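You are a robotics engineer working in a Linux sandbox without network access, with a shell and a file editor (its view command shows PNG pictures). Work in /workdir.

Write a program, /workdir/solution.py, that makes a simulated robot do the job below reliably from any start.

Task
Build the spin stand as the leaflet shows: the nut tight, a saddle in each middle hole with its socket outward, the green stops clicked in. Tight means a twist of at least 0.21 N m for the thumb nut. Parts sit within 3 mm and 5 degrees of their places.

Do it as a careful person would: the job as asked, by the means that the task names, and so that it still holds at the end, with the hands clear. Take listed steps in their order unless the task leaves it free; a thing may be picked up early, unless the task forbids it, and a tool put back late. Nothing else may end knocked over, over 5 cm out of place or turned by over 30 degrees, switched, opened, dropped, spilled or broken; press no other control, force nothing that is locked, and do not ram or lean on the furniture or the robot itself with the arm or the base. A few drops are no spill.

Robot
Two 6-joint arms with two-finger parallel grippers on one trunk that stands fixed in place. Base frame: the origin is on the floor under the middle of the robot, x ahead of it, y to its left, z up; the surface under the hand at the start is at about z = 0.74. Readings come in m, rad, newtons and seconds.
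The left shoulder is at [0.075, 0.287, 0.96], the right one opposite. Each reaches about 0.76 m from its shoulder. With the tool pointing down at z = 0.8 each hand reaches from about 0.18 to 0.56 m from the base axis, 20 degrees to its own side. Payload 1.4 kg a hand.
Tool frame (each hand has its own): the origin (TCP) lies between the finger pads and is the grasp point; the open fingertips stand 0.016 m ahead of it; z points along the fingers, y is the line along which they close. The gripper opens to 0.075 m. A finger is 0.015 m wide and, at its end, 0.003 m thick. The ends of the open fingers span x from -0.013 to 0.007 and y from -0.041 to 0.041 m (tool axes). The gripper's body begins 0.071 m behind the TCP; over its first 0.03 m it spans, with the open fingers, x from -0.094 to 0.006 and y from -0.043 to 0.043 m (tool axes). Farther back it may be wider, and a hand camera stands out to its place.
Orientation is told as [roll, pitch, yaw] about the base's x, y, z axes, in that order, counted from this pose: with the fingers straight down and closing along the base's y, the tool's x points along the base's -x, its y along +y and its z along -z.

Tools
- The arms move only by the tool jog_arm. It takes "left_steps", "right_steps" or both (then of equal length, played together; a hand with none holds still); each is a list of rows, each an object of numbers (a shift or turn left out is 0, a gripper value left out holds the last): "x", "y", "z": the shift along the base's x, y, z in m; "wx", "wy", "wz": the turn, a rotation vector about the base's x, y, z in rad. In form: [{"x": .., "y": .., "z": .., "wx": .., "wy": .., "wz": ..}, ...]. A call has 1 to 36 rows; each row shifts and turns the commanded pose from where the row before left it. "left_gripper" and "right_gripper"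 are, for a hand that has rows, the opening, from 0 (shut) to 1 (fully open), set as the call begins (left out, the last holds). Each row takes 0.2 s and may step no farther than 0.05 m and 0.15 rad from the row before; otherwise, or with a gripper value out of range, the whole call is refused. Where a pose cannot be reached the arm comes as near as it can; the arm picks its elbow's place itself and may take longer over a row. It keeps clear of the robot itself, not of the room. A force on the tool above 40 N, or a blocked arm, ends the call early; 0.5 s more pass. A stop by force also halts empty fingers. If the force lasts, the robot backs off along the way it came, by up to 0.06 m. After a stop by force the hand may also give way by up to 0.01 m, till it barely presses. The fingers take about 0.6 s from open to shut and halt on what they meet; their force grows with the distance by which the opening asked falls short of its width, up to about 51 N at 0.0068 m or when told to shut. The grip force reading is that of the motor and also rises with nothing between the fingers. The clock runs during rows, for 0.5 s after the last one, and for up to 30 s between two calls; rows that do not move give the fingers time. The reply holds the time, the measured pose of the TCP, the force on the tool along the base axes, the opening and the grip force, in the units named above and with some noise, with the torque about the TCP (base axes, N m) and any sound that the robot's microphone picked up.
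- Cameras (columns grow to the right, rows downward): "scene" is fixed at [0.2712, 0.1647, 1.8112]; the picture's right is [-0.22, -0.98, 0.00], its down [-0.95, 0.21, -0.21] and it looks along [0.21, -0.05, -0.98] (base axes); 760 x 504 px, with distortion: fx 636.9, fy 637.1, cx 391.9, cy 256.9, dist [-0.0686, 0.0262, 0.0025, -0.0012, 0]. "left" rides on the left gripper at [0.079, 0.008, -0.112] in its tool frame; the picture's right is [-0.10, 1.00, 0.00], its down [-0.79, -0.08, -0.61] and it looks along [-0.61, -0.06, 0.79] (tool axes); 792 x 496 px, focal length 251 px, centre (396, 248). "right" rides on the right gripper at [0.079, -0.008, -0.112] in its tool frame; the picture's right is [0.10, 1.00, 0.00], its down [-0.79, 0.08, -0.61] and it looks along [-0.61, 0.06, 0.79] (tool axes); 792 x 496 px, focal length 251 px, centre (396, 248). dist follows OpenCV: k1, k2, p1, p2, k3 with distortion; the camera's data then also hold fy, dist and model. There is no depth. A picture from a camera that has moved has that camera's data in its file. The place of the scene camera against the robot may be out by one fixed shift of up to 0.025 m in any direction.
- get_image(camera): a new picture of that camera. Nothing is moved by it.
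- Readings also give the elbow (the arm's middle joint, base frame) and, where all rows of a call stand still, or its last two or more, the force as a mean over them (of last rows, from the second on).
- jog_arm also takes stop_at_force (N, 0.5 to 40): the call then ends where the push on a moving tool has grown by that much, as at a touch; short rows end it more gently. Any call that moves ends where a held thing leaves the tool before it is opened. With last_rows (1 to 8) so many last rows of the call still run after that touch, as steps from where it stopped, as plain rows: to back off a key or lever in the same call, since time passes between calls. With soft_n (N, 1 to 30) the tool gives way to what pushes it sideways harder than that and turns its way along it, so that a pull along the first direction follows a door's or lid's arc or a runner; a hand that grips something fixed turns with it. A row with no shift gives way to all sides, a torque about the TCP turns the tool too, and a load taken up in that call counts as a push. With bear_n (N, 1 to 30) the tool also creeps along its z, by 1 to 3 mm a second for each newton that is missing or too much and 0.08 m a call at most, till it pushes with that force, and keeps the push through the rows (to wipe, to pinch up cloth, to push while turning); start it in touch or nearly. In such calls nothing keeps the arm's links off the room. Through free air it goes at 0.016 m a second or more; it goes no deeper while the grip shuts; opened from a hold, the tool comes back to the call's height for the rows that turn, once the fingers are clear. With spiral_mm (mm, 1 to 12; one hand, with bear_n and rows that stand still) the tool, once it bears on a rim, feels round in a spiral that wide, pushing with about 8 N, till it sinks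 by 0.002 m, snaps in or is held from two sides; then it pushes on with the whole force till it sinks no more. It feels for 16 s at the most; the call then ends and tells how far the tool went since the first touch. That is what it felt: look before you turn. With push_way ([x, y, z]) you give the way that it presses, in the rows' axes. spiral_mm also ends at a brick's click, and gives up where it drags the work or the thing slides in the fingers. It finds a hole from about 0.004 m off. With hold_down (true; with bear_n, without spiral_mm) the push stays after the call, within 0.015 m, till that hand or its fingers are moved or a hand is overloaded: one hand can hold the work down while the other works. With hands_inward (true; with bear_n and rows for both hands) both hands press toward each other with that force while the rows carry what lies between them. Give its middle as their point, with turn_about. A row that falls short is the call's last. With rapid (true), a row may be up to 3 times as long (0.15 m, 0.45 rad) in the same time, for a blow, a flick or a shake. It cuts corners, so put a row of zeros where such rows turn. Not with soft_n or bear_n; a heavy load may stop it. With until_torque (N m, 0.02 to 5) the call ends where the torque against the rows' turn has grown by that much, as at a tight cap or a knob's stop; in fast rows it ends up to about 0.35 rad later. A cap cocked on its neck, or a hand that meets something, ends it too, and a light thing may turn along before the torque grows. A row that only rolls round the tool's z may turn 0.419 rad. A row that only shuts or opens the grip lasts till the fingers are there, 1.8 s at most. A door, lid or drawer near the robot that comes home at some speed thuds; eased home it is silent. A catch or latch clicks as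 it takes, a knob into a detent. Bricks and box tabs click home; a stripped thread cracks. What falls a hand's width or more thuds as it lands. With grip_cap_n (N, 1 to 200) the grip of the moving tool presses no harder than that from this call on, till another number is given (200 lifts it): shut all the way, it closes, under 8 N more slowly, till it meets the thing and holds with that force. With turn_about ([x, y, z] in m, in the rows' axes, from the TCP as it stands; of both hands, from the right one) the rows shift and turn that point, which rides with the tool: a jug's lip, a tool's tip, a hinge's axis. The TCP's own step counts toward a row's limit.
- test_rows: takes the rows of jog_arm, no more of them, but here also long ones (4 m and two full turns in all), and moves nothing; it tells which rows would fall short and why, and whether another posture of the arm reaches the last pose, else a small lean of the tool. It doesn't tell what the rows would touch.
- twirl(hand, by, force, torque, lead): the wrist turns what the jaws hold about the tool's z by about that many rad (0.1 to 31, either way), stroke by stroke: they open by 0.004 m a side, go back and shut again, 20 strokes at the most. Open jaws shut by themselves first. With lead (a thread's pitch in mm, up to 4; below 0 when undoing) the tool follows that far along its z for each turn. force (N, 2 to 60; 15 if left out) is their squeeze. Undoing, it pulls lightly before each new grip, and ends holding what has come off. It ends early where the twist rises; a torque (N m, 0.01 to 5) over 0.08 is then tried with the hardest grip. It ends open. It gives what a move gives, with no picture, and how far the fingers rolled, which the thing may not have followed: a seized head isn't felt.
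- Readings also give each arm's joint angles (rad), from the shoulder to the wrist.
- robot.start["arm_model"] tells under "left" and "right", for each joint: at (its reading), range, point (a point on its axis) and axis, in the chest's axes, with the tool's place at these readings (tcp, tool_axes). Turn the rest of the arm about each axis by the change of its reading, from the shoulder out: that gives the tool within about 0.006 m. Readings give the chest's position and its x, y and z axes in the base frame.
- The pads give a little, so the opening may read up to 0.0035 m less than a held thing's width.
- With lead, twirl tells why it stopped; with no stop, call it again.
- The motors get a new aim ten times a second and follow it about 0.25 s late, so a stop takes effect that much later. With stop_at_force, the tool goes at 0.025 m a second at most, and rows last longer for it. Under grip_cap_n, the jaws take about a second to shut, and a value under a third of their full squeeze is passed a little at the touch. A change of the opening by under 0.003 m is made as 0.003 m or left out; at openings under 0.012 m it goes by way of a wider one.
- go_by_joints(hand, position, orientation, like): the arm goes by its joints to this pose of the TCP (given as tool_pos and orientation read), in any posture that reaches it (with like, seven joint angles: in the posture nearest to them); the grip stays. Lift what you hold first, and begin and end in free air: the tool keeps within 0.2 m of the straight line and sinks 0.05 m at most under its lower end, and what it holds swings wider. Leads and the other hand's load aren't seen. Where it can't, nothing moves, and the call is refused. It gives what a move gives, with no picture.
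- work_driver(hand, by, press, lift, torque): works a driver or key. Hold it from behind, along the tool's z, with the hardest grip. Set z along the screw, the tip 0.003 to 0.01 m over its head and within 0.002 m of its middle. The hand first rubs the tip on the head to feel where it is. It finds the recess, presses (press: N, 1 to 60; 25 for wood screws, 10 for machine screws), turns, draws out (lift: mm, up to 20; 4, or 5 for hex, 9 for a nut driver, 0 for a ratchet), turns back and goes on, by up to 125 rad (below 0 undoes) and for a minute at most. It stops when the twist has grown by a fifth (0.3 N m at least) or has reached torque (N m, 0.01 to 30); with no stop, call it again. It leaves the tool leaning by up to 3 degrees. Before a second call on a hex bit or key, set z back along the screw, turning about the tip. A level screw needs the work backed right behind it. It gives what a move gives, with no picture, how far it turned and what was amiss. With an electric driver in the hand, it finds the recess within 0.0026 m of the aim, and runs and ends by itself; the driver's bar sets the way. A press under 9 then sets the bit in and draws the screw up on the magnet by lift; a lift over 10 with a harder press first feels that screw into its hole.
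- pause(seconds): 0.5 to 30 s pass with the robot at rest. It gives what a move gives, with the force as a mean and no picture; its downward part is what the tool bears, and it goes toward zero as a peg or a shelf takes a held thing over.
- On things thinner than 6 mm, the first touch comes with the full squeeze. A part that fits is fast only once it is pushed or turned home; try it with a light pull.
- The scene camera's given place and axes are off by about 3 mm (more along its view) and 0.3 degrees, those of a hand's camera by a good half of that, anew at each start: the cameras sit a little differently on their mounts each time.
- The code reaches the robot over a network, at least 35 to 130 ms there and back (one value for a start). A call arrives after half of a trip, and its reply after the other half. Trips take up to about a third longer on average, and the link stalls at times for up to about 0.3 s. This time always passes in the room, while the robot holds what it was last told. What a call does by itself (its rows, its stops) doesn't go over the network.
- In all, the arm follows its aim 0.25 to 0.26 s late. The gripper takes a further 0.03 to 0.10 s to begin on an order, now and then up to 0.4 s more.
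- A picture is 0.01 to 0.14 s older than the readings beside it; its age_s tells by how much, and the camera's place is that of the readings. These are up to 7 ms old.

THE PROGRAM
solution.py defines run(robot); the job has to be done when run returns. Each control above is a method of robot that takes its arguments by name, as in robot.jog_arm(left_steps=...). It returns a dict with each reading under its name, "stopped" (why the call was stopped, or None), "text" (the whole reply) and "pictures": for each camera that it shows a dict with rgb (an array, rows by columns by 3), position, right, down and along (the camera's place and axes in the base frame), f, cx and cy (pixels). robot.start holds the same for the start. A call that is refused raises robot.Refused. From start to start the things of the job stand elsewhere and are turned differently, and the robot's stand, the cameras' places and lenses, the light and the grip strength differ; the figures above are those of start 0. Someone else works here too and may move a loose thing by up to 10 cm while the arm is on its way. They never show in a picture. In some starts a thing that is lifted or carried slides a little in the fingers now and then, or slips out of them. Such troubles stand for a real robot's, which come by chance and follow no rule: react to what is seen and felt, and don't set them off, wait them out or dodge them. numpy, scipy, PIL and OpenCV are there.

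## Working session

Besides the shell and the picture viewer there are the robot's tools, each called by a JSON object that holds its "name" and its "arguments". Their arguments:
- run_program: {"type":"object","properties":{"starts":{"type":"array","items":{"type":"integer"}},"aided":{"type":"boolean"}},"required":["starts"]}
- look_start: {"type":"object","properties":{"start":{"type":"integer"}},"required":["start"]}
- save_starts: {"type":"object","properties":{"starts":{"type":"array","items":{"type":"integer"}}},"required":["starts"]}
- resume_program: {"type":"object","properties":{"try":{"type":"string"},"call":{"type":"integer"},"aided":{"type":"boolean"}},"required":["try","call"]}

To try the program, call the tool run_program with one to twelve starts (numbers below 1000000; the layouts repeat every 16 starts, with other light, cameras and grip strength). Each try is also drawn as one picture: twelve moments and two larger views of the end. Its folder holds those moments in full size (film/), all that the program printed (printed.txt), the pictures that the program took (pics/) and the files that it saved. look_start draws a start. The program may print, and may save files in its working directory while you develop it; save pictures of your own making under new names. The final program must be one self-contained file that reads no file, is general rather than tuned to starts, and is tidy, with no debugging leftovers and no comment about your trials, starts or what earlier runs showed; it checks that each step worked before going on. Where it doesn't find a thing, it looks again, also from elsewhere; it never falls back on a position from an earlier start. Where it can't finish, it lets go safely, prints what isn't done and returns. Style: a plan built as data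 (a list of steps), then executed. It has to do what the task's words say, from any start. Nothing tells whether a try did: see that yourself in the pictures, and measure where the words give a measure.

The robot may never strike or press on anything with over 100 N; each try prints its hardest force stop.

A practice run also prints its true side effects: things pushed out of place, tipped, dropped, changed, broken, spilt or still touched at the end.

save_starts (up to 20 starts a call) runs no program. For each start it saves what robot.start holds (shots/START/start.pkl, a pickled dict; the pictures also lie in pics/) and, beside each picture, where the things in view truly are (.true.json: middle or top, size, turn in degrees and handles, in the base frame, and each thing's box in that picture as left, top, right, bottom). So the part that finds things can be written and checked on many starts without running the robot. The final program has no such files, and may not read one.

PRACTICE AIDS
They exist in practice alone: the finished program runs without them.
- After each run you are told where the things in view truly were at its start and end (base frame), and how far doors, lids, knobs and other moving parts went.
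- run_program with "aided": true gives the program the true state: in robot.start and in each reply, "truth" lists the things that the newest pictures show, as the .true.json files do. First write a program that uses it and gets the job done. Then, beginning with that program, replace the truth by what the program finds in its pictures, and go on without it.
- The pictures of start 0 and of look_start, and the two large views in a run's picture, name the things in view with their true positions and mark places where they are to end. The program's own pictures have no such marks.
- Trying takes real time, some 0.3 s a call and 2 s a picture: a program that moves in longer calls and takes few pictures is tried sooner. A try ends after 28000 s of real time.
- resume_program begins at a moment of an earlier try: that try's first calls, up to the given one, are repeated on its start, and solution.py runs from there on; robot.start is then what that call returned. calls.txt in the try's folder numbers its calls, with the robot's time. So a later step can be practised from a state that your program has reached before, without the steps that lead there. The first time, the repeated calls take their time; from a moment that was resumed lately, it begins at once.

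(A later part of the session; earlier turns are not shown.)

```bash
cd /workdir; cat src/g_fitting.py src/g_search.py src/h_hand.py
```

```text
# ---------------------------------------------------------------- fitting a shape to pictures

def likeness(rgb, table_tone, ranges, ease=0.05):
    """From 0 to 1: how well colours lie in their ranges."""
    red, green, blue = np.moveaxis(np.log(rgb + 6), -1, 0)
    limits, total = (ranges + table_tone[:, None]).astype(np.float32), 0
    for index, (tone, width) in enumerate(((red - green, ease), (blue - green, ease), (green, 0.25))):
        total = total + ((tone - np.clip(tone, limits[..., index, 0], limits[..., index, 1])) / width) ** 2
    return np.exp(-0.5 * total)


def hidden_by(shapes, eye, points):
    """Which points one of the (shape, frame) pairs hides from an eye."""
    rays, result = unit(points - eye), np.zeros(len(points), bool)
    for shape, frame in shapes:
        way = carry(frame, shape.middle) - eye
        if (way @ way - (rays @ way) ** 2 < shape.radius ** 2).any():
            result |= shape.blocks(frame, eye, points)
    return result


class Outline:
    """Points on a shape's visible edges in one view, and how edge-like the picture is across them."""
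    STEP = 0.5

    def __init__(self, view, shape, frame, others, spacing):
        eye = carry(inverse(frame), view.place)
        start, end, first, second = shape.edges.transpose(1, 0, 2)
        fronts = [((eye - start) * normal).sum(-1) > 0 for normal in (first, second)]
        rim = fronts[0] != fronts[1]
        usable = rim | (fronts[0] & ((first * second).sum(-1) < 0.85))
        spans = np.minimum(length(view.pixels(carry(frame, end)) - view.pixels(carry(frame, start))), 900) * usable
        ends = np.cumsum(spans)
        marks = np.arange(0.5 * spacing, ends[-1], max(spacing, ends[-1] / 500))
        edge = np.searchsorted(ends, marks)
        part = (ends[edge] - marks) / spans[edge]
        along, outward = (end - start)[edge], unit(first + second)[edge]
        local = start[edge] + part[:, None] * along
        across = unit(np.cross(local - eye, along))
        across *= np.sign((across * outward).sum(-1) + 1e-9)[:, None]
        points, lifted = carry(frame, local), carry(frame, local + 0.3 * MM * outward)
        seen = view.shows(view.pixels(points)) & ((points - view.place) @ view.pose[:3, 2] > 0.03)
        seen[seen] = ~hidden_by([(shape, frame), *others], view.place, lifted[seen])
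        self.view, self.edge, self.part, self.local = view, edge[seen], part[seen], local[seen]
        self.rim, self.ranges = rim[self.edge], shape.ranges[self.edge]
        self.pixels = view.pixels(points[seen])
        tangent = unit(view.pixels(carry(frame, self.local + 1e-4 * unit(along[seen]))) - self.pixels)
        self.normals = tangent[:, ::-1] * (1, -1)
        aside = view.pixels(carry(frame, self.local + 1e-4 * across[seen])) - self.pixels
        self.normals *= np.sign((self.normals * aside).sum(-1))[:, None]

    def __len__(self):
        return len(self.local)

    def offsets(self, frame):
        """How far the points move outward if the shape stands at frame, and the derivatives."""
        points = carry(frame, self.local)
        by_point = np.einsum("ni,nij->nj", self.normals * self.view.focal, projection(self.view.pose, points)[1])
        return (((self.view.pixels(points) - self.pixels) * self.normals).sum(-1),
                by_step(by_point[:, None], points - frame[:3, 3])[:, 0])

    def scan(self, reach):
        """Samples the picture across the points, up to reach pixels either way."""
        self.half = int(reach / self.STEP)
        across = np.arange(-self.half - 5, self.half + 6)[:, None] * self.STEP * self.normals[:, None]
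        sideways = (self.normals[:, ::-1] * (1, -1))[:, None]
        lines = [(self.pixels[:, None] + across + aside * sideways).astype(np.float32) for aside in (-1, 0, 1)]
        colours = sum(cv2.remap(self.view.rgb, line, None, cv2.INTER_LINEAR, borderMode=cv2.BORDER_REPLICATE)
                      .astype(np.float32) for line in lines) / 3
        colours = (colours[:, :-2] + 2 * colours[:, 1:-1] + colours[:, 2:]) / 4
        self.jump = length(colours[:, 5:-3] - colours[:, 3:-5])
        level = length(colours[:, 4:-4]) + 60
        like = likeness(colours, self.view.table_tone, self.ranges[:, None], 0.07)
        inner, outer = like[:, :-8], like[:, 8:]
        strength = 1 - np.exp(-(self.jump / level / 0.06) ** 2)
        peaks = (self.jump >= np.roll(self.jump, 1, 1)) & (self.jump > np.roll(self.jump, -1, 1))
        peaks[:, [0, -1]] = False
        self.answer = (peaks * strength * (0.1 + 0.9 * inner) * self.view.shows(lines[1][:, 5:-5])
                       * np.where(self.rim[:, None], 1 - 0.6 * outer, 0.6 * outer)).astype(np.float32)

    def score(self, offsets, width):
        """The summed answers for columns of offsets, with the answers widened."""
        kernel = np.exp(-0.5 * (np.arange(-12, 13) / 4.0) ** 2)
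        wide = self.answer.copy()
        for shift in range(1, int(3 * width / self.STEP) + 1):
            fade = np.interp(shift * self.STEP / width, np.arange(13) / 4.0, kernel[12:])
            wide[:, shift:] = np.maximum(wide[:, shift:], fade * self.answer[:, :-shift])
            wide[:, :-shift] = np.maximum(wide[:, :-shift], fade * self.answer[:, shift:])
        index = np.rint(offsets / self.STEP).astype(int) + self.half
        inside = (index >= 0) & (index <= 2 * self.half)
        return (np.take_along_axis(wide, np.clip(index, 0, 2 * self.half), 1) * inside).sum(0)

    def nearest(self, offsets, width):
        """For each point the likeliest edge near its offset: where it lies and how sure it is."""
        grid = np.arange(-self.half, self.half + 1) * self.STEP
        rated = self.answer / (1 + ((grid - offsets[:, None]) / width) ** 2) ** 2
        rows, best = np.arange(len(self)), np.clip(rated.argmax(1), 1, 2 * self.half - 1)
        before, top, after = (self.jump[rows, best + shift] for shift in (-1, 0, 1))
        fine = np.clip(0.5 * (after - before) / np.maximum(2 * top - before - after, 1e-6), -0.5, 0.5)
        return grid[best] + fine * self.STEP, rated[rows, best]


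@dataclass
class Fit:
    frame: np.ndarray
    quality: float = 0.0
    points: int = 0


def fit_shape(views, shape, frame, doubt, others=()):
    """The pose near frame at which a shape's edges fit the views best; doubt is frame's covariance.

    A seventh unknown lets all outlines swell a little, as blur and contrast make them do.
    """
    values, vectors = np.linalg.eigh(doubt)
    root = np.c_[vectors * np.sqrt(np.maximum(values, 0)), np.zeros(6)]
    state, result = np.zeros(7), Fit(frame)
    draws = np.random.default_rng(0).standard_normal((7, 1200))
    draws[:, 0] = draws[6] = 0
    for scope in (1.0, 0.35, 0.0):
        now = nudged(frame, root @ state)
        outlines = [line for line in (Outline(view, shape, now, others, 2.5) for view in views) if len(line) > 3]
        if not outlines:
            return Fit(frame)
        scores = -1.5 * ((state[:, None] + scope * draws) ** 2).sum(0)
        for line in outlines:
            slope = line.offsets(now)[1] @ root * scope
            swing = np.percentile(length(slope), 80)
            line.scan(np.clip(3 + 2.5 * swing, 4, 40))
            line.width = np.clip(0.25 * swing, 0.8, 3.0)
            scores += line.score(slope @ draws, line.width) if scope else 0
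        state = state + scope * draws[:, scores.argmax()]
        for widen in (2.0, 1.5, 1.0, 1.0):
            normal, pull, support = np.eye(7), -state, 0.0
            for line in outlines:
                offsets, slope = line.offsets(nudged(frame, root @ state))
                slope = slope @ root
                slope[:, 6] = 0.25 * line.rim
                offsets = offsets + slope[:, 6] * state[6]
                found, weight = line.nearest(offsets, widen * line.width * 1.3)
                normal = normal + slope.T @ (slope * weight[:, None]) / line.width ** 2
                pull = pull + slope.T @ (weight * (found - offsets)) / line.width ** 2
                support += np.minimum(weight / np.where(line.rim, 0.6, 0.4), 1).sum()
            state = state + np.linalg.solve(normal, pull)
        count = sum(map(len, outlines))
        result = Fit(nudged(frame, root @ state), support / count, count)
    return result


# ---------------------------------------------------------------- finding things on the table

CELL = 2 * MM
CORNER = np.array([0.19, -0.64])
CELLS = (360, 640)


def colour_map(views, colour, height):
    """Seen from above, how much the plane at this height has a colour, over all the views."""
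    grid = np.stack(np.meshgrid(*(np.arange(1.5, count, 4) for count in CELLS), indexing="ij"), -1) * CELL + CORNER
    points = np.concatenate([grid, np.full(grid.shape[:2] + (1,), height)], -1)
    total, weights = np.zeros((2,) + CELLS, np.float32)
    for view in views:
        rays = points - view.place
        sharpness = (-rays[..., 2] * view.focal[0] / length(rays) ** 2 / 1000) ** 2 * (rays @ view.pose[:3, 2] > 0.04)
        pixels = cv2.resize(view.pixels(points).astype(np.float32), CELLS[::-1])
        weight = cv2.resize(sharpness.astype(np.float32), CELLS[::-1]) * cv2.remap(
            (view.hidden == 0).astype(np.uint8), pixels, None, cv2.INTER_NEAREST)
        seen = weight > 0.01
        rgb = cv2.remap(view.rgb, pixels, None, cv2.INTER_LINEAR)[seen].astype(np.float32)
        total[seen] += weight[seen] * likeness(rgb, view.table_tone, np.array(COLOURS[colour]))
        weights += weight
    return total / (weights + 0.03)


def stencil(outlines):
    """Weights that add up what lies within convex outlines and take off what lies round them."""
    half = int(max(np.abs(outline).max() for outline in outlines) / CELL) + 6
    inside = np.zeros((2 * half + 1, 2 * half + 1), np.uint8)
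    for outline in outlines:
        corners = np.rint((outline[:, ::-1] / CELL + half) * 16).astype(np.int32)
        cv2.fillConvexPoly(inside, cv2.convexHull(corners), 1, shift=4)
    near, far = (cv2.dilate(inside, cv2.getStructuringElement(cv2.MORPH_ELLIPSE, (size, size))) for size in (3, 11))
    return (inside / inside.sum() - (far - near) / (far - near).sum()).astype(np.float32)


def likely_frames(views, kind, lying):
    """Poses at which patches of the kind's colour and footprint lie, with their scores."""
    pieces = [carry(lying, solid.corners) for solid in kind.shape.solids if solid.colour == kind.colour]
    height = np.max([piece[:, 2].max() - min(0.3 * np.ptp(piece[:, 2]), 8 * MM) for piece in pieces])
    if kind is LEAFLET:
        pieces, height = [np.minimum(pieces[0], (0.03, 1, 0))], 0
    colours = colour_map(views, kind.colour, TABLE + height)
    best, yaws = np.zeros((2,) + CELLS, np.float32)
    for yaw in kind.yaws:
        weights = stencil([carry(flat_pose((0, 0, 0), yaw), piece)[:, :2] for piece in pieces])
        score = cv2.filter2D(colours, -1, weights, borderType=cv2.BORDER_REPLICATE)
        yaws[score > best], best = yaw, np.maximum(best, score)
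    peaks = np.argwhere((best >= cv2.dilate(best, np.ones((13, 13), np.uint8))) & (best > 0.08))
    return [(best[tuple(peak)], flat_pose(np.r_[peak * CELL + CORNER, TABLE], yaws[tuple(peak)]) @ lying)
            for peak in peaks]


def best_views(views, shape, frame, count=3):
    """The views that show most of a shape, and largest."""
    points = carry(frame, shape.edges[::max(1, len(shape.edges) // 40), 0])

    def worth(view):
        ahead = (points - view.place) @ view.pose[:3, 2] > 0.03
        return (view.shows(view.pixels(points)) * ahead * view.focal[0] / length(points - view.place)).mean()

    return sorted(views, key=worth, reverse=True)[:count]


def lying_doubt(kind, frame, shift, spin):
    """The covariance of a thing that may have slid and turned on the table about its middle."""
    height, tilt = kind.slack
    return spread((shift, shift, height), (tilt, tilt, 0 if kind.round else spin), frame[:3, :3] @ kind.shape.middle)


def fit_lying(views, kind, frame, others, shift, spin):
    """The best fit of a thing that lies near frame, or near the twin of that pose."""
    starts = [frame] + ([frame @ kind.twin] if kind.twin is not None else [])
    return max((fit_shape(views, kind.shape, start, lying_doubt(kind, start, shift, spin), others) for start in starts),
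               key=lambda fit: fit.quality)


def overlap(kind, frame, others):
    """Whether a thing at frame would lie inside one of the others, or just under it."""
    points = carry(frame, kind.shape.inside(kind.colour)) + np.multiply.outer((0, 6 * MM, 12 * MM), Z)[:, None]
    return any((shape.distance(where, points) < 0).any(0).mean() > 0.3 for shape, where in others)


def find_jig(views, base):
    """The jig, which stands round the base, turned to where the wood is."""
    frames = flat_pose(base[:3, 3], np.array(steps_of(2, 360)))
    cells = (carry(frames, JIG.shape.inside("wood"))[..., :2] - CORNER) / CELL
    wood = cv2.remap(colour_map(views, "wood", TABLE + 8 * MM), cells[..., ::-1].astype(np.float32), None, cv2.INTER_LINEAR)
    frame = frames[wood.sum(-1).argmax()]
    return fit_shape(best_views(views, JIG.shape, frame, 4), JIG.shape, frame, spread((MM, MM, 0.2 * MM), (0, 0, 0.03)))


def search(views, kind, count, others):
    """Up to count things of a kind that aren't among the others, which are (shape, frame) pairs."""
    fits = []
    guesses = sorted((guess for lying in kind.poses for guess in likely_frames(views, kind, lying)),
                     key=lambda guess: -guess[0])
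    guesses = [guess for guess in guesses if not overlap(kind, guess[1], others)]
    for score, frame in guesses[:(count + 2) * len(kind.poses)]:
        if score < 0.3 * guesses[0][0]:
            break
        chosen = best_views(views, kind.shape, frame)
        spin = 0.2 if len(kind.yaws) == 1 else kind.yaws[1] - kind.yaws[0]
        fit = fit_lying(chosen, kind, frame, others, 25 * MM if kind is LEAFLET else 3 * MM, spin)
        fit = fit_lying(chosen, kind, fit.frame, others, 1.5 * MM, spin / 2)
        fits.append((fit.quality * score ** 0.3, fit))
    found = []
    for _, fit in sorted(fits, key=lambda pair: -pair[0]):
        taken = others + [(kind.shape, old.frame) for old in found]
        if fit.quality > 0.25 and len(found) < count and not overlap(kind, fit.frame, taken):
            found.append(fit)
    return found


# ---------------------------------------------------------------- one arm

ROW_KEYS = ("x", "y", "z", "wx", "wy", "wz")
FULL_OPENING = 0.075
RUN_UP = np.array([0.006, 0.01, 0.01, 0.025, 0.025, 0.025])
SLOW = 0.1


def paced(side, path, speed):
    """Joint aims, one for each row, along a path of joint angles, starting and ending gently."""
    path = np.asarray(path)
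    fine = np.concatenate([np.linspace(a, b, 10, endpoint=False) for a, b in zip(path, path[1:])] + [path[-1:]])
    poses = forward(side, fine)
    steps = step_between(poses[:-1], poses[1:])
    effort = np.max([length(steps[:, :3]) / 0.045, length(steps[:, 3:]) / 0.135,
                     np.abs(np.diff(fine, axis=0)).max(-1) / 0.16], 0) / speed
    way = np.r_[0, np.cumsum(effort + 1e-9)]
    for count in itertools.count(1):
        rates = np.minimum(np.minimum(np.arange(1, count + 1), np.arange(count, 0, -1)) / 3, 1)
        if rates.sum() >= way[-1]:
            marks = np.cumsum(rates) / rates.sum() * way[-1]
            return np.stack([np.interp(marks, way, column) for column in fine.T], -1)


class Hand:
    """An arm with its gripper and camera. Poses are true ones, in the frame of the map.

    aim is where the joints should come to rest, on average, if nothing is in the tool's way.
    """

    def __init__(self, robot, side):
        self.robot, self.side, self.outward = robot, side, 1 if side == "left" else -1
        self.read(robot.start)
        self.errors = ArmErrors(side, inverse(read_tool(robot.start, side)) @ View(robot.start["pictures"][side]).told)
        self.aim = self.joints
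        self.load = self.held = self.width = None
        self.parked = self.busy = False

    def read(self, reply):
        self.reply = reply
        self.joints = solve_joints(self.side, read_tool(reply, self.side))
        self.opening = reply[self.side + "_opening"]
        self.force = np.array(reply.get(self.side + "_mean force", reply[self.side + "_force"]))
        self.twist = reply[self.side + "_torque"][2]

    @property
    def tool(self):
        return self.errors.tool(self.joints)

    @property
    def aimed(self):
        return self.errors.tool(self.aim)

    def joints_for(self, tool):
        return within_range(self.side, self.errors.joints(tool))

    def play(self, aims, opening=None, **stops):
        """Sends joint aims as rows. Tells whether they ended early, as the stops allow."""
        grip = {} if opening is None else {self.side + "_gripper": float(np.clip(opening / FULL_OPENING, 0, 1))}
        poses = forward(self.side, np.vstack([self.aim, aims]))
        rows = [dict(zip(ROW_KEYS, map(float, step))) for step in step_between(poses[:-1], poses[1:])]
        self.parked = False
        for first in range(0, len(rows), 36):
            self.read(self.robot.jog_arm(**{self.side + "_steps": rows[first:first + 36]}, **grip, **stops))
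            astray = "out of reach" in self.reply["text"] or length((self.tool - self.errors.tool(aims[:first + 36][-1]))[:3, 3]) > 0.04
            if self.reply["stopped"] or astray:
                self.aim = self.joints
                if stops and self.reply["stopped"]:
                    return True
                raise Trouble(f"the {self.side} arm fell short: {self.reply['stopped'] or 'out of reach'}")
        self.aim = np.array(aims[-1])
        return False

    def set_opening(self, opening):
        self.play([self.aim], opening)

    def follow(self, path, speed, opening=None):
        self.play(paced(self.side, [self.aim, *path], speed), opening)

    def glide_to(self, tool, speed=SLOW):
        """Moves the aim along a straight line."""
        step = step_between(self.aimed, tool)
        count = int(length(step[:3]) / (10 * MM)) + 1
        self.follow(self.joints_for(nudged(self.aimed, np.outer(np.arange(1, count + 1) / count, step))), speed)

    def rise(self, height):
        self.glide_to(shifted(self.aimed, height * Z), 3 * SLOW)

    def sink_to(self, tool):
        """Comes down onto a pose after a short run-up, so that friction always acts alike."""
        goal = self.joints_for(tool)
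        rise = self.joints_for(shifted(tool, 10 * MM * Z)) - goal
        start = within_range(self.side, goal + np.where(rise < -0.002, -1, 1) * np.maximum(np.abs(rise), RUN_UP))
        self.play(np.vstack([paced(self.side, [self.aim, start], 3 * SLOW), start, paced(self.side, [start, goal], SLOW)]))

    def feel_down(self):
        """Lets a held thing that bears on a rim find its hole, and pushes it on lightly."""
        self.play([self.aim] * 2, bear_n=4, spiral_mm=5, push_way=[0, 0, -1])
        self.aim = self.joints

    def learn_aim(self, share):
        """Takes in where the joints have come to rest in free air."""
        self.aim = self.aim + share * (self.joints - self.aim)

    def picture(self):
        """A new view, in which the hand's own gripper is masked."""
        view = View(self.robot.get_image(camera=self.side)["pictures"][self.side], self.side)
        self.joints = self.errors.joints_of(view)
        view.gripper = gripper_shape(self.opening)
        tool = view.told @ inverse(self.errors.eye)
        for solid in view.gripper.solids:
            corners = np.clip(view.pixels(carry(tool, solid.corners)), -3000, 3000).astype(np.int32)
            cv2.fillConvexPoly(view.hidden, cv2.convexHull(corners), 1)
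        view.hidden = cv2.dilate(view.hidden, np.ones((5, 5), np.uint8))
        return view

    def find_eye(self, views):
        """Finds how the camera truly sits on the gripper, from the fingers in its views."""
        steps = []
        for view in views:
            own = view.unmasked()
            own.pose = self.errors.told_eye
            fit = fit_shape([own], view.gripper, np.eye(4), spread(2 * MM, 0.002))
            steps.append(step_between(np.eye(4), fit.frame))
        self.errors.eye = inverse(nudged(np.eye(4), np.median(steps, 0))) @ self.errors.told_eye
```

```bash
cd /workdir; cat src/i_planning.py
```

```text
# ---------------------------------------------------------------- ways to take a thing

@dataclass
class Pinches:
    """Where the pads may hold a kind: rows of point (3), closing axis (3), width and cost.

    give is how much higher they still hold it; rolls are slants at which it comes round in them.
    Pinches that cost ROUGH or more serve only to put the thing down elsewhere.
    """
    rows: list
    give: float
    rolls: tuple = (0,)


ROUGH = 5


def all_round(height, width, degrees=10):
    return [(0, 0, height, np.cos(angle), np.sin(angle), 0, width, 0) for angle in steps_of(degrees, 180)]


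ARM_PINCHES = Pinches([(x * end, 0, 7.5, 0, 1, 0, 22, cost) for end in (-1, 1) for x, cost in (
    (38, 0), (50, 0.4), (22, ROUGH), (70, ROUGH + 2))], 6.5, (0, -7, 7, -14, 14, -20, 20, -26, 26))
PINCHES = {
    RING: Pinches(all_round(4.5, 36), 3.5), CAGE: Pinches(all_round(5, 36), 2.5), DISC: Pinches(all_round(4.2, 40), 3.5),
    HUB: Pinches(all_round(49, 55.6), 3), NUT: Pinches(all_round(9, 31), 4),
    SILVER_ARM: ARM_PINCHES, BLACK_ARM: ARM_PINCHES,
    SADDLE: Pinches([(0, 0, 11, 0, 1, 0, 31.8, 0), (0, 0, 16, 1, 0, 0, 43.7, 1.5)], 5, (0, -8, 8)),
    PEG: Pinches(all_round(20, 15.8, 12) + [(0, 0, 14.6, 0, 0, 1, 29.3, ROUGH)], 3.5),
}
TURNING_PINCHES = Pinches([(x * end, 0, 7.5, 0, 1, 0, 22, cost) for end in (-1, 1) for x, cost in (
    (138, 0), (100, 0.2), (55, 0.4))], 3)


class Grips:
    """Tool poses that take a thing as it lies, and how it would then lie in the tool's frame."""

    def __init__(self, thing, pinches, rough):
        rows = np.array([row for row in pinches.rows if rough or row[7] < ROUGH], float)
        rows = rows[np.abs(rows[:, 3:6] @ thing.frame[2, :3]) < 0.62]
        skews = (0, -12, 12, -24, 24, -35, 35) if rough else (0,)
        row, sign, lean, roll, skew = (values.ravel() for values in np.meshgrid(
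            np.arange(len(rows)), (-1, 1), np.arange(-40, 53, 4) * DEG, np.array(pinches.rolls) * DEG, np.array(skews) * DEG))
        points, axes = carry(thing.frame, rows[row, :3] * MM), sign[:, None] * rows[row, 3:6] @ thing.frame[:3, :3].T
        yaw, slant = np.arctan2(-axes[:, 0], axes[:, 1]), np.arcsin(axes[:, 2])
        self.tools, square = (pose(points - turned @ PAD, turned) for turned in (
            tool_axes(yaw + skew, lean, slant + roll), tool_axes(yaw, lean, slant)))
        self.held = inverse(square) @ thing.frame
        self.width = rows[row, 6] * MM
        self.give = pinches.give * MM - self.width / 2 * np.abs(np.sin(roll))
        self.cost = (rows[row, 7] + ((lean - 8 * DEG) / (40 * DEG)) ** 2 + (slant / (20 * DEG)) ** 2
                     + (roll / (18 * DEG)) ** 2 + (skew / (15 * DEG)) ** 2)


# ---------------------------------------------------------------- planning among the things

TRUNK = Shape([box(None, (-100, 125), (-400, 400), (400, 970))])
COLUMN = np.array([8, 20, 40, 70, 100, 130]) * MM
SPARE = 0.7 * MM
DIRECT = 6.0
SCREWING_HEIGHT = 120.5 * MM
SCREWING_OPENING = 48 * MM
TURNS = tuple(np.array([0, -30, 30, -60, 60, -90, 90, -120, 120, -150, 150, 180]) * DEG)


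@dataclass
class Move:
    """A way to take a thing and to set it down, after turning the rotor by turn.

    spots are poses on the table with their costs, if the thing is only to be laid elsewhere.
    """
    hand: Hand
    thing: Thing
    tool: np.ndarray = None
    opening: float = None
    width: float = None
    held: np.ndarray = None
    turn: float = 0.0
    cost: float = 0.0
    spots: tuple = None


def posture_cost(hand, tools):
    room = joint_room(hand.errors.joints(tools))
    return np.where(room > 0.04, (np.maximum(0.3 - room, 0) / 0.2) ** 2, np.inf)


def seat_cost(hand, tools, seats):
    """The cost of setting a thing down: best with the camera well above it, and the fingers steep."""
    sight = unit((tools @ hand.errors.eye)[..., :3, 3] - seats[..., :3, 3])
    return (posture_cost(hand, tools) + (np.arccos(np.clip(sight[..., 2], -1, 1)) / (55 * DEG)) ** 4
            + (np.arccos(np.clip(-tools[..., 2, 2], -1, 1)) / (60 * DEG)) ** 4)


def distances(points, obstacles):
    """How far points are from the table and the obstacles."""
    result = points[..., 2] - TABLE
    for shape, frame in obstacles:
        result = np.minimum(result, shape.distance(frame, points))
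    return result


def gripper_clearance(tools, opening, obstacles):
    middles, radii = gripper_balls(opening)
    return (distances(carry(tools, middles), obstacles) - radii).min(-1)


def outer_balls(count=36):
    """The indices of some of the gripper's balls that lie far apart, the fingertips first."""
    middles = gripper_balls(0.04)[0]
    chosen = list(np.flatnonzero((middles[:, 2] > 13 * MM) & (np.abs(middles[:, 1]) > 0.021) & (np.abs(middles[:, 0] - MM) > 4 * MM)))
    while len(chosen) < count:
        chosen.append(length(middles[:, None] - middles[chosen]).min(-1).argmax())
    return chosen


OUTER_BALLS = outer_balls()


def may_clear(tools, openings, obstacles, most):
    """A quick first check of many tool poses: whether rising by most might set them free."""
    middles, radii = gripper_balls(openings, OUTER_BALLS)
    return (distances(carry(tools, middles), obstacles) - radii).min(-1, initial=1) + most > SPARE


def rise_to_clear(tool, opening, obstacles, most):
    """How far a tool pose has to rise to be free, with a free way up from it; None if it can't."""
    middles, radii = gripper_balls(opening)
    points = carry(tool, middles)
    room = distances(points, obstacles) - radii
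    if room.min() + most < SPARE:
        return None
    rises, near = np.arange(0, max(most, 0) + 1e-6, 0.5 * MM), room < most + SPARE
    free = (distances(points[near] + np.outer(rises, Z)[:, None], obstacles) - radii[near] >= SPARE).all(-1)
    if not free.any():
        return None
    rise = rises[free.argmax()]
    column = shifted(tool, np.outer(rise + COLUMN, Z))
    return rise if gripper_clearance(column, opening, obstacles).min() > 0.5 * SPARE else None


def arm_shapes(hand, joints, opening):
    """The gripper and the links of an arm, as the other one's obstacles."""
    places = link_frames(hand.side, joints + hand.errors.values[5:])[0]
    cube = np.array(list(itertools.product((-0.035, 0.035), repeat=3)))
    links = [Solid((places[first:first + 2, None] + cube).reshape(-1, 3)) for first in (1, 2, 3)]
    return [(gripper_bulk(opening), hand.errors.tool(joints)), (Shape(links), np.eye(4))]


def arm_clearance(hand, joints, opening, obstacles):
    """The clearance of the gripper, its load and the forearm for rows of joint angles."""
    middles, radii = gripper_balls(opening)
    if hand.load:
        edges = hand.load.kind.shape.edges
        load = carry(hand.held, edges[::len(edges) // 100 + 1, 0])
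        middles, radii = np.vstack([middles, load]), np.r_[radii, np.zeros(len(load))]
    places = link_frames(hand.side, joints + hand.errors.values[5:])[0]
    forearm = np.linspace(places[:, 2], places[:, 3], 6, axis=1)
    points = np.concatenate([carry(hand.errors.tool(joints), middles), forearm], 1)
    return np.minimum((distances(points, obstacles) - np.r_[radii, np.full(6, 0.04)]).min(-1), joint_room(joints) + 0.02)


def reaches_above(hand, tool, height):
    return joint_room(hand.errors.joints(shifted(tool, height * Z))) > 0.02


class World:
    """The things on the table, and plans for moving among them."""

    def __init__(self, hands):
        self.hands, self.things = hands, []

    def all(self, kind, mounted=None):
        return [thing for thing in self.things if thing.kind is kind and mounted in (None, thing.mounted)]

    @property
    def axis(self):
        return self.all(BASE)[0].place

    @property
    def rotor(self):
        return [thing for thing in self.things if thing.mounted]

    def spin(self, angle):
        """The motion of the rotor as it turns by an angle."""
        return flat_pose(self.axis, angle) @ pose(-self.axis)

    def turn_rotor(self, angle):
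        for thing in self.rotor:
            thing.frame = self.spin(angle) @ thing.frame

    def free_seats(self, seat):
        """The carriers, with the poses on them, that no part has taken yet."""
        carriers = [thing for thing in self.things if thing.kind in seat.carriers and (thing.mounted or thing.kind is BASE)]
        return [(carrier, local) for carrier in carriers for local in seat.poses
                if all(length(thing.place - carry(carrier.frame, local[:3, 3])) > 6 * MM for thing in self.all(seat.kind, True))]

    def shapes(self, *without, turn=0.0):
        """Shape and frame of all that stands on the table."""
        spin = self.spin(turn) if turn else np.eye(4)
        return [(thing.kind.shape, spin @ thing.frame if thing.mounted else thing.frame) for thing in self.things
                if thing not in without and all(thing is not hand.load for hand in self.hands)]

    def obstacles(self, hand, *without, turn=0.0):
        others = [shape for other in self.hands if other is not hand and other.busy
                  for shape in arm_shapes(other, other.joints, other.opening)]
        return self.shapes(*without, turn=turn) + others + [(TRUNK, np.eye(4))]

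    def route(self, hand, tool, opening):
        """Joint angles that lead to a pose: straight up, across as low as is safe, and straight down."""
        obstacles, start, best = self.obstacles(hand), hand.aimed, (0, None)
        for extra in (0, 0.02, 0.045, 0.07, 0.1, 0.13, 0.17, 0.22):
            level = min(start[2, 3], tool[2, 3]) + extra
            up, down = (hand.joints_for(shifted(end, np.outer(np.linspace(0, max(level - end[2, 3], 0), 5), Z)))
                        for end in (start, tool))
            across = np.linspace(up[-1], down[-1], int(np.abs(down[-1] - up[-1]).max() / 0.04) + 2)
            room = arm_clearance(hand, across, max(opening, hand.opening), obstacles).min()
            if room > best[0]:
                best = room, np.vstack([up[1:], down[::-1]])
            if room > 12 * MM:
                break
        if best[1] is None:
            raise Trouble(f"no free way for the {hand.side} hand")
        return best[1]

    def take(self, hand, thing, grips, index, turn):
        """The grip of that index, opened and raised as far as it has to be; None if it isn't free."""
        obstacles = self.obstacles(hand, turn=turn)
        for play in (12 * MM, 6 * MM, 22 * MM):
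            opening = min(grips.width[index] + play, FULL_OPENING)
            rise = rise_to_clear(grips.tools[index], opening, obstacles, grips.give[index])
            if rise is not None:
                tool = shifted(grips.tools[index], rise * Z)
                held = shifted(grips.held[index], -rise * tool[2, :3])
                move = Move(hand, thing, tool, opening, grips.width[index], held, turn)
                return move if reaches_above(hand, tool, 0.03) else None
        return None

    def in_sight(self, hand, tools, thing, turn):
        """Whether the camera sees a loose thing past the rotor, from just over these tool poses."""
        part = np.linspace(0.3, 1, 12)[:, None]
        lines = thing.middle + part * ((tools @ hand.errors.eye)[:, None, :3, 3] + 15 * MM * Z - thing.middle)
        rotor = [(other.kind.shape, self.spin(turn) @ other.frame) for other in self.rotor]
        return (distances(lines, rotor) > 5 * MM + 15 * MM * (1 - part[:, 0])).all(-1)

    def gap(self, hand, thing, held, width, seat, travel, turn=0.0):
        """How far above its seat a held thing has to be let go; None if it can't be brought there."""
        tool = seat @ inverse(held)
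        if not reaches_above(hand, tool, travel + 10 * MM):
            return None
        obstacles = self.obstacles(hand, thing, turn=turn)
        gaps = [rise_to_clear(tool, opening, obstacles, 5 * MM) for opening in (width - 1 * MM, width + 7 * MM)]
        return None if None in gaps else max(gaps)

    def plan(self, thing, seats, travel, turns=(0.0,), costs=0.0, rough=False):
        """The best move that takes a thing to one of the seats, which turn with the rotor unless rough."""
        grips, best = Grips(thing, PINCHES[thing.kind], rough), Move(None, thing, cost=np.inf)
        for hand in self.hands:
            prices = grips.cost + posture_cost(hand, grips.tools)
            usable = np.argsort(prices)[:np.isfinite(prices).sum()]
            still = self.obstacles(hand, thing, *self.rotor)
            usable = usable[may_clear(grips.tools[usable], grips.width[usable] + 6 * MM, still, grips.give[usable])][:600]
            for turn in turns:
                extra = 0.0 if turn == 0 else 1.5 + abs(turn) / 2
                obstacles, places = self.obstacles(hand, thing, turn=turn), seats if rough else self.spin(turn) @ seats
                chosen = usable[extra + prices[usable] + np.min(costs) < best.cost - 0.3]
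                chosen = chosen[self.in_sight(hand, grips.tools[chosen], thing, turn)]
                chosen = chosen[may_clear(grips.tools[chosen], grips.width[chosen] + 6 * MM, obstacles, grips.give[chosen])][:250]
                tools = places @ inverse(grips.held[chosen])[:, None]
                totals = extra + prices[chosen, None] + costs + seat_cost(hand, tools, places)
                order = np.argsort(totals, None)[:min(1500, (totals < best.cost).sum())]
                grip, seat = np.unravel_index(order, totals.shape)
                free = may_clear(tools[grip, seat], grips.width[chosen[grip]] + 7 * MM, obstacles, 5 * MM)
                moves, checks = {}, 0
                for row, column in zip(grip[free], seat[free]):
                    if row not in moves:
                        moves[row] = self.take(hand, thing, grips, chosen[row], turn)
                    move = moves[row]
                    if move and self.gap(hand, thing, move.held, move.width, places[column], travel, turn) is not None:
                        best, move.cost = move, totals[row, column]
                    checks += move is not None
                    if best is move or checks + len(moves) > 60:
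                        break
        return best

    def spots(self, thing, lying):
        """Poses on the bare table at which a thing would lie well clear of all others."""
        places = np.array([(x, y, TABLE) for x in np.arange(0.27, 0.62, 0.03) for y in np.arange(-0.54, 0.55, 0.03)])
        yaws = np.array(steps_of(20, 360) if len(thing.kind.yaws) > 1 else steps_of(60, 360))
        frames = (flat_pose(places[:, None], yaws) @ lying).reshape(-1, 4, 4)
        points = carry(frames, thing.kind.shape.inside(thing.kind.colour)[::3] / 0.65 - thing.kind.shape.middle * 0.54)
        room = np.min([shape.distance(frame, points) for shape, frame in self.shapes(thing)], (0, 2))
        room = np.minimum(room, np.minimum(length(points[..., :2] - self.axis[:2]).min(-1) - self.sweep(), points[..., 0].min(-1) - 0.22))
        return frames[room > 20 * MM], (np.maximum(60 * MM - room, 0)[room > 20 * MM] / (30 * MM)) ** 2

    def sweep(self):
        """The radius within which the rotor may stand in the way."""
        return 0.15 if self.all(SILVER_ARM, True) else 0.07

    def plan_aside(self, thing, seats, turns):
        """A move that lays a thing where it can be taken well to one of the seats."""
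        lying = thing.kind.poses[-1]
        spots, costs = self.spots(thing, lying)
        grips = Grips(Thing(thing.kind, lying), PINCHES[thing.kind], False)
        places = np.concatenate([self.spin(turn) @ seats[::len(seats) // 40 + 1] for turn in turns[:5]])
        onward = np.full(len(spots), np.inf)
        for hand in self.hands:
            chosen = np.argsort(grips.cost)[:600:3]
            prices = grips.cost[chosen] + seat_cost(hand, places @ inverse(grips.held[chosen])[:, None], places).min(-1)
            for index in np.argsort(prices)[:40:4]:
                onward = np.minimum(onward, prices[index] + posture_cost(hand, spots @ inverse(grips.held[chosen[index]])))
        best = np.argsort(costs + 2 * onward)[:600:2]
        spots, costs = spots[best], (costs + 2 * onward)[best]
        move = self.plan(thing, spots, 10 * MM, turns, costs, rough=True)
        move.spots = spots, costs
        return move

    def next_move(self, seat):
        """The best move toward filling a seat: straight there, or else by way of a better spot."""
        seats = np.array([carrier.frame @ local for carrier, local in self.free_seats(seat)])
        turns = (0.0,) if seat.kind.round and not self.all(SILVER_ARM, True) else TURNS
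        things = self.all(seat.kind, False)
        best = min((self.plan(thing, seats, seat.travel, turns) for thing in things), key=lambda move: move.cost)
        for thing in things:
            if best.cost > DIRECT + thing.detours:
                aside = self.plan_aside(thing, seats, turns)
                if aside.hand and (best.hand is None or aside.cost < best.cost + ROUGH):
                    return aside
        if best.hand is None:
            raise Trouble(f"no way to bring the {seat.kind.name} to its place")
        return best

    def choose_seat(self, hand, seats, travel, costs=0.0):
        """For a held thing: the index of the best seat that it can be brought to, and the gap there."""
        totals = costs + seat_cost(hand, seats @ inverse(hand.held), seats)
        for index in np.argsort(totals)[:min(300, np.isfinite(totals).sum())]:
            gap = self.gap(hand, hand.load, hand.held, hand.width, seats[index], travel)
            if gap is not None:
                return index, gap
        raise Trouble(f"the {hand.load.kind.name} can't be set down as it is held")

    def rotor_grips(self, hands, angle):
        """Grips on the rotor with which it can be turned by an angle, best first: those that leave its middle free."""
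        arms = self.all(SILVER_ARM, True) + self.all(BLACK_ARM, True)
        spins = self.spin(np.linspace(0, angle, int(abs(angle) / 0.15) + 2))
        options = []
        for thing in arms or self.all(HUB, True):
            grips = Grips(thing, TURNING_PINCHES if arms else PINCHES[HUB], False)
            off_axis = length((carry(grips.tools, BODY_BALLS[:, :3] * MM) - self.axis)[..., :2]).min(-1)
            for hand in hands:
                costs = grips.cost + posture_cost(hand, spins[:, None] @ grips.tools).max(0)
                costs += (np.maximum(0.17 - off_axis, 0) / 0.03) ** 2
                options += [(costs[index], hand, thing, grips, index) for index in np.flatnonzero(np.isfinite(costs))]
        for cost, hand, thing, grips, index in sorted(options, key=lambda option: option[0])[:200]:
            move = self.take(hand, thing, grips, index, 0.0)
            still = self.obstacles(hand, *self.rotor)
            if move and gripper_clearance(spins @ move.tool, move.opening, still).min() > 5 * MM \
                    and reaches_above(hand, spins[-1] @ move.tool, 0.03):
                move.cost = cost
                yield move

    def stroke(self, hand, lean, holder):
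        """The longest clockwise arc of tool poses round the nut that keeps clear of the holding hand."""
        axes = tool_axes(np.arange(180, -180, -4) * DEG, lean)
        tools = pose(self.axis + SCREWING_HEIGHT * Z - axes @ PAD, axes)
        joints = hand.errors.joints(tools)
        free = (joint_room(joints) > 0.09) & reaches_above(hand, tools, 0.03)
        other = arm_shapes(holder.hand, holder.hand.errors.joints(holder.tool), holder.opening)
        free[free] = arm_clearance(hand, joints[free], SCREWING_OPENING, other) > 12 * MM
        runs = [list(run) for usable, run in itertools.groupby(range(len(free)), free.__getitem__) if usable]
        return tools[max(runs, key=len, default=[])[:40]]

    def plan_screwing(self):
        """A grip that holds the rotor, the other hand, and its stroke round the nut."""
        options = []
        for hand, other in (self.hands, self.hands[::-1]):
            for holder in itertools.islice(self.rotor_grips([other], 0.0), 0, 24, 3):
                options += [(holder, hand, self.stroke(hand, lean * DEG, holder)) for lean in (18, 26)]
        return max(options, key=lambda option: len(option[2]) - 4 * option[0].cost)
```

```bash
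cd /workdir; cat src/j_eyes.py src/k_builder.py
```

```text
# ---------------------------------------------------------------- looking and moving about

# Place, yaw, lean and roll of the left hand; the right one's are mirrored.
PARK = ((0.2, 0.5, 0.98), 0.6, 0.0, 0.0)
LOOKOUTS = (((0.37, 0.10, 0.91), -0.3, 0.0, 0.0), ((0.37, 0.36, 0.91), 0.3, 0.0, 0.15),
            ((0.55, 0.38, 0.90), 0.1, 0.4, -0.2), ((0.56, 0.16, 0.90), 0.2, 0.45, 0.1),
            ((0.47, 0.01, 0.91), -0.9, 0.35, 0.0))
GOOD_FIT = 0.3


def station(hand, place, yaw, lean, roll):
    return pose(np.multiply(place, (1, hand.outward, 1)), tool_axes(yaw * hand.outward, lean, roll * hand.outward))


def held_doubt(hand, tool, shift, spin):
    """The covariance of a held thing that may have slid between the pads and turned about them."""
    lever = carry(tool, PAD) - carry(tool, hand.held[:3, 3])
    return spread((shift, 0.3 * MM, shift), (0.02, spin, 0.02), lever, tool[:3, :3])


class Observer:
    """Moves the hands through free air, and keeps the world's model true to their pictures."""

    def __init__(self, robot):
        self.robot = robot
        self.hands = [Hand(robot, side) for side in ("left", "right")]
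        self.world, self.map = World(self.hands), None

    def go(self, hand, tool, opening):
        for other in self.hands:
            if other is not hand and not other.busy:
                self.park(other)
        hand.follow(self.world.route(hand, tool, opening), 0.6 if hand.load else 1.0, None if hand.load else opening)
        hand.learn_aim(1.0)

    def park(self, hand):
        if not hand.parked:
            hand.follow(self.world.route(hand, station(hand, *PARK), hand.opening), 1.0)
            hand.parked = True

    def look(self, hand):
        view = hand.picture()
        self.map.place(view, hand.errors)
        view.tool = view.pose @ inverse(hand.errors.eye)
        return view

    def scene(self):
        for hand in self.hands:
            self.park(hand)
        return View(self.robot.get_image(camera="scene")["pictures"]["scene"])

    def survey(self):
        """Maps the table, finds how the cameras sit on the grippers, and finds the things."""
        views = [self.scene()]
        self.map = SpeckleMap(views[0])
        for hand in self.hands:
            own = []
            for lookout, opening in zip(LOOKOUTS, itertools.cycle((FULL_OPENING, 0.035))):
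                self.go(hand, station(hand, *lookout), opening)
                own.append(self.look(hand))
            hand.find_eye(own)
            views += [view for view in own if view.hits]
        self.map.refine(views, {hand.side: hand.errors for hand in self.hands})
        self.add_things(views, (BASE,))
        self.world.things.append(Thing(JIG, find_jig(views, self.world.all(BASE)[0].frame).frame))
        self.add_things(views, (LEAFLET,) + PARTS)

    def add_things(self, views, kinds):
        for kind in kinds:
            missing = kind.count - len(self.world.all(kind))
            if missing:
                self.world.things += [Thing(kind, fit.frame) for fit in search(views, kind, missing, self.world.shapes())]

    def in_front(self, hand, view, *without):
        """All that may hide a thing in a hand's view, apart from that hand's gripper."""
        load = [(hand.load.kind.shape, view.tool @ hand.held)] if hand.load and hand.load not in without else []
        return self.world.obstacles(hand, *without) + load

    def refit_lying(self, hand, view, thing):
        """Updates a loose thing from a view; tells whether it was seen near its place."""
        fit = fit_lying([view], thing.kind, thing.frame, self.in_front(hand, view, thing), 2 * MM, 0.06)
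        if fit.quality > GOOD_FIT:
            thing.frame = fit.frame
        return fit.quality > GOOD_FIT or fit.points < 12

    def fit_held(self, hand, view, shift, spin):
        others = self.in_front(hand, view, hand.load) + [(view.gripper, view.tool)]
        return fit_shape([view.unmasked()], hand.load.kind.shape, view.tool @ hand.held,
                         held_doubt(hand, view.tool, shift, spin), others)

    def refit_held(self, hand, view):
        """Where the load is in a view. If it has slid in the fingers, its grip is updated."""
        wide = self.fit_held(hand, view, 4 * MM, 0.15)
        close = self.fit_held(hand, view, 0.6 * MM, 0.015)
        if wide.quality > 1.25 * close.quality:
            close, hand.held = wide, inverse(view.tool) @ wide.frame
        return close.frame

    def refit_carrier(self, hand, view, carrier):
        """Where the base or a part of the rotor is in a view. The rotor's turn is updated."""
        others, lever = self.in_front(hand, view, carrier), self.world.axis + 0.08 * Z - carrier.place
        if carrier.kind is BASE:
            return fit_shape([view], BASE.shape, carrier.frame, spread((MM, MM, 0.2 * MM), 0.001), others).frame
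        for spin in (0.15, 0.02):
            fit = fit_shape([view], carrier.kind.shape, carrier.frame,
                            spread((0.5 * MM, 0.5 * MM, 0.3 * MM), (0.004, 0.004, spin), lever), others)
            self.world.turn_rotor(wrap(yaw_of(fit.frame) - yaw_of(carrier.frame)))
        return fit.frame

    def align(self, hand, find_goal, point, samples):
        """Brings the aim onto the tool pose that find_goal tells from a view, and gives that pose.

        The arm jitters, so it comes down some times. point is what has to be exact, in the tool's frame.
        """
        for count in range(1, samples + 5):
            view = self.look(hand)
            goal = hand.tool @ inverse(view.tool) @ find_goal(view)
            miss = step_between(hand.aimed @ pose(point), goal @ pose(point))
            if count > samples and length(miss[:2]) < 1.2 * MM / samples and length(miss[3:]) < 0.02:
                break
            hand.sink_to(shifted(goal, (count == 1) * 3 * MM * Z))
            hand.learn_aim(max(1 / count, 0.3))
        return goal


# ---------------------------------------------------------------- building

HOVER = 5 * MM
TIGHT = 0.45


class Builder(Observer):
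    """The skills that the plan's steps name."""

    def reach(self, move):
        """Comes down round a thing with open fingers."""
        hand, thing = move.hand, move.thing
        grip = inverse(thing.frame) @ move.tool
        top = carry(thing.frame, thing.kind.shape.corners)[:, 2].max()
        hover = np.clip(top + 16 * MM - move.tool[2, 3], 8 * MM, 25 * MM) * Z

        def goal(view):
            if thing.mounted:
                return shifted(self.refit_carrier(hand, view, thing) @ grip, hover)
            if not self.refit_lying(hand, view, thing):
                raise Trouble(f"the {thing.kind.name} is not where it was")
            return shifted(thing.frame @ grip, hover)

        self.go(hand, shifted(move.tool, (0.04 if thing.mounted else 0.08) * Z), move.opening)
        hand.glide_to(shifted(self.align(hand, goal, PAD, 1 if thing.mounted else 2), -hover))

    def take(self, move):
        hand, thing = move.hand, move.thing
        self.reach(move)
        hand.set_opening(0)
        if abs(hand.opening + 1.5 * MM - move.width) > 4 * MM:
            hand.set_opening(move.opening)
            raise Trouble(f"the fingers missed the {thing.kind.name}")
        view = self.look(hand)
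        pads = view.tool @ pose(PAD)
        off = step_between(np.eye(4), inverse(pads) @ thing.frame @ inverse(move.held) @ pose(PAD))
        hand.held = nudged(pose(PAD), off * (1, 0, 1, 0, 1, 0)) @ pose(-PAD) @ move.held
        hand.load, hand.width = thing, move.width
        hand.rise(25 * MM)

    def let_go(self, hand):
        hand.set_opening(hand.width + 7 * MM)
        hand.load = None
        hand.rise(25 * MM)

    def lower(self, hand, over, depth):
        """Lowers a held thing from over its hole by a depth. If it bears on a rim, it feels for the hole."""
        for part in [part for part in np.array([5, 9, 20, 35]) * MM if part < depth - 2 * MM] + [depth]:
            hand.glide_to(shifted(over, -(HOVER + part) * Z), SLOW / 2 if part < 10 * MM else SLOW)
            if (hand.tool - hand.aimed)[2, 3] > 3.8 * MM:
                hand.feel_down()
                return

    def set_down(self, hand, carrier, local, travel, gap):
        """Brings a held thing into its seat, and keeps hold of it."""
        above = (travel + HOVER) * Z

        def goal(view):
            held = inverse(view.tool) @ self.refit_held(hand, view)
            return shifted(self.refit_carrier(hand, view, carrier) @ local, above) @ inverse(held)

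        self.go(hand, shifted(carrier.frame @ local, above + 10 * MM * Z) @ inverse(hand.held), hand.opening)
        for _ in range(3):
            over = self.align(hand, goal, hand.held[:3, 3], 3)
            self.lower(hand, over, travel - gap + 1 * MM)
            if self.height_over(hand, carrier, local) < min(gap + 3.5 * MM, travel - 2.5 * MM):
                return
            hand.glide_to(shifted(over, 5 * MM * Z))
        raise Trouble(f"the {hand.load.kind.name} doesn't go into its place")

    def height_over(self, hand, carrier, local):
        view = self.look(hand)
        return (self.refit_held(hand, view) - self.refit_carrier(hand, view, carrier) @ local)[2, 3]

    def lay_aside(self, move):
        """Lays a thing on a free spot of the table."""
        hand, thing, (spots, costs) = move.hand, move.thing, move.spots
        self.take(move)
        self.refit_held(hand, self.look(hand))
        index, gap = self.world.choose_seat(hand, spots, 10 * MM, costs)
        self.go(hand, shifted(spots[index], 30 * MM * Z) @ inverse(hand.held), hand.opening)
        over = self.align(hand, lambda view: shifted(spots[index], 10 * MM * Z) @ inverse(hand.held), PAD, 1)
        hand.glide_to(shifted(over, (gap - 11 * MM) * Z))
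        thing.frame, thing.detours = spots[index], thing.detours + 3
        self.let_go(hand)

    def turn_rotor(self, angle):
        move = next(self.world.rotor_grips(self.hands, angle), None)
        if move is None:
            raise Trouble("no grip to turn the rotor by")
        hand = move.hand
        self.reach(move)
        hand.set_opening(0 if move.thing.kind is HUB else move.width + 2 * MM)
        hand.follow(hand.joints_for(self.world.spin(np.linspace(0, angle, 30)) @ hand.aimed), 0.4)
        self.world.turn_rotor(angle)
        hand.set_opening(move.opening)
        hand.rise(25 * MM)
        self.refit_carrier(hand, self.look(hand), move.thing)

    def fetch(self, seat):
        """Gets a part for a seat into a hand, and gives that hand."""
        for _ in range(8):
            move = self.world.next_move(seat)
            if move.turn:
                self.turn_rotor(move.turn)
            elif move.spots:
                self.lay_aside(move)
            else:
                self.take(move)
                return move.hand
        raise Trouble(f"no good grip on the {seat.kind.name}")

    def mount(self, seat):
        hand = self.fetch(seat)
        thing, free = hand.load, self.world.free_seats(seat)
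        index, gap = self.world.choose_seat(hand, np.array([carrier.frame @ local for carrier, local in free]), seat.travel)
        carrier, local = free[index]
        self.set_down(hand, carrier, local, seat.travel, gap)
        thing.frame, thing.mounted = carrier.frame @ local, True
        self.let_go(hand)
        self.check_seated(hand, thing)

    def check_seated(self, hand, thing):
        view = self.look(hand)
        fit_shape([view], thing.kind.shape, thing.frame, spread((0.5 * MM, 0.5 * MM, 3 * MM), (0.03, 0.03, 0.0 if thing.kind.round else 0.1)),
                  self.in_front(hand, view, thing))

    def tighten(self):
        """Screws the nut down stroke by stroke, while the other hand keeps the rotor from turning."""
        hub, nut = self.world.all(HUB)[0], self.world.all(NUT)[0]
        holder, hand, arc = self.world.plan_screwing()
        self.reach(holder)
        holder.hand.set_opening(holder.width + 3 * MM)
        holder.hand.busy = True
        middle = arc[len(arc) // 2]
        self.go(hand, shifted(middle, 0.04 * Z), SCREWING_OPENING)
        over = self.align(hand, lambda view: shifted(middle, self.refit_carrier(hand, view, hub)[:3, 3] - hub.place + 0.02 * Z), PAD, 2)
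        hand.glide_to(shifted(over, -0.02 * Z))
        arc, lift, seated = shifted(arc, (hand.aimed - middle)[:3, 3]), 0.0, False
        for _ in range(1000 // len(arc)):
            joints = hand.joints_for(shifted(arc, lift * Z))
            back = joints[length(joints - hand.aim).argmin()::-1]
            hand.play(np.vstack([hand.aim, paced(hand.side, [hand.aim, *back], 1.0)]), SCREWING_OPENING)
            lift += 0.4 * (arc[0] - hand.tool)[2, 3]
            hand.set_opening(0)
            if not seated:
                seated = hand.play(paced(hand.side, joints, 0.6), until_torque=0.3)
            elif self.pull_tight(hand, joints):
                break
            else:
                seated = False
        else:
            raise Trouble("the nut doesn't come tight")
        hand.set_opening(SCREWING_OPENING)
        hand.rise(30 * MM)
        nut.frame = hub.frame @ raised(64)
        self.check_seated(hand, nut)
        self.park(hand)
        holder.hand.busy = False
        holder.hand.set_opening(holder.opening)
        holder.hand.rise(25 * MM)
        self.refit_carrier(holder.hand, self.look(holder.hand), holder.thing)

    def pull_tight(self, hand, joints):
        """Turns on in small steps till the twist, read at rest, is enough."""
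        for aim in joints[1:]:
            hand.play([aim] * 2)
            if hand.twist > TIGHT:
                return True
        return False


PLAN = [
    ("look over the table", Builder.survey),
    ("the lower bearing ring", Builder.mount, LOWER_RING_SEAT),
    ("the ball cage", Builder.mount, CAGE_SEAT),
    ("the upper bearing ring", Builder.mount, UPPER_RING_SEAT),
    ("the hub", Builder.mount, HUB_SEAT),
    ("the silver arm", Builder.mount, SILVER_SEAT),
    ("the black arm", Builder.mount, BLACK_SEAT),
    ("the clamp disc", Builder.mount, DISC_SEAT),
    ("the thumb nut", Builder.mount, NUT_SEAT),
    ("tightening the thumb nut", Builder.tighten),
    *[(f"saddle {number}", Builder.mount, SADDLE_SEAT) for number in range(1, 5)],
    *[(f"green stop {number}", Builder.mount, PEG_SEAT) for number in range(1, 5)],
]
```

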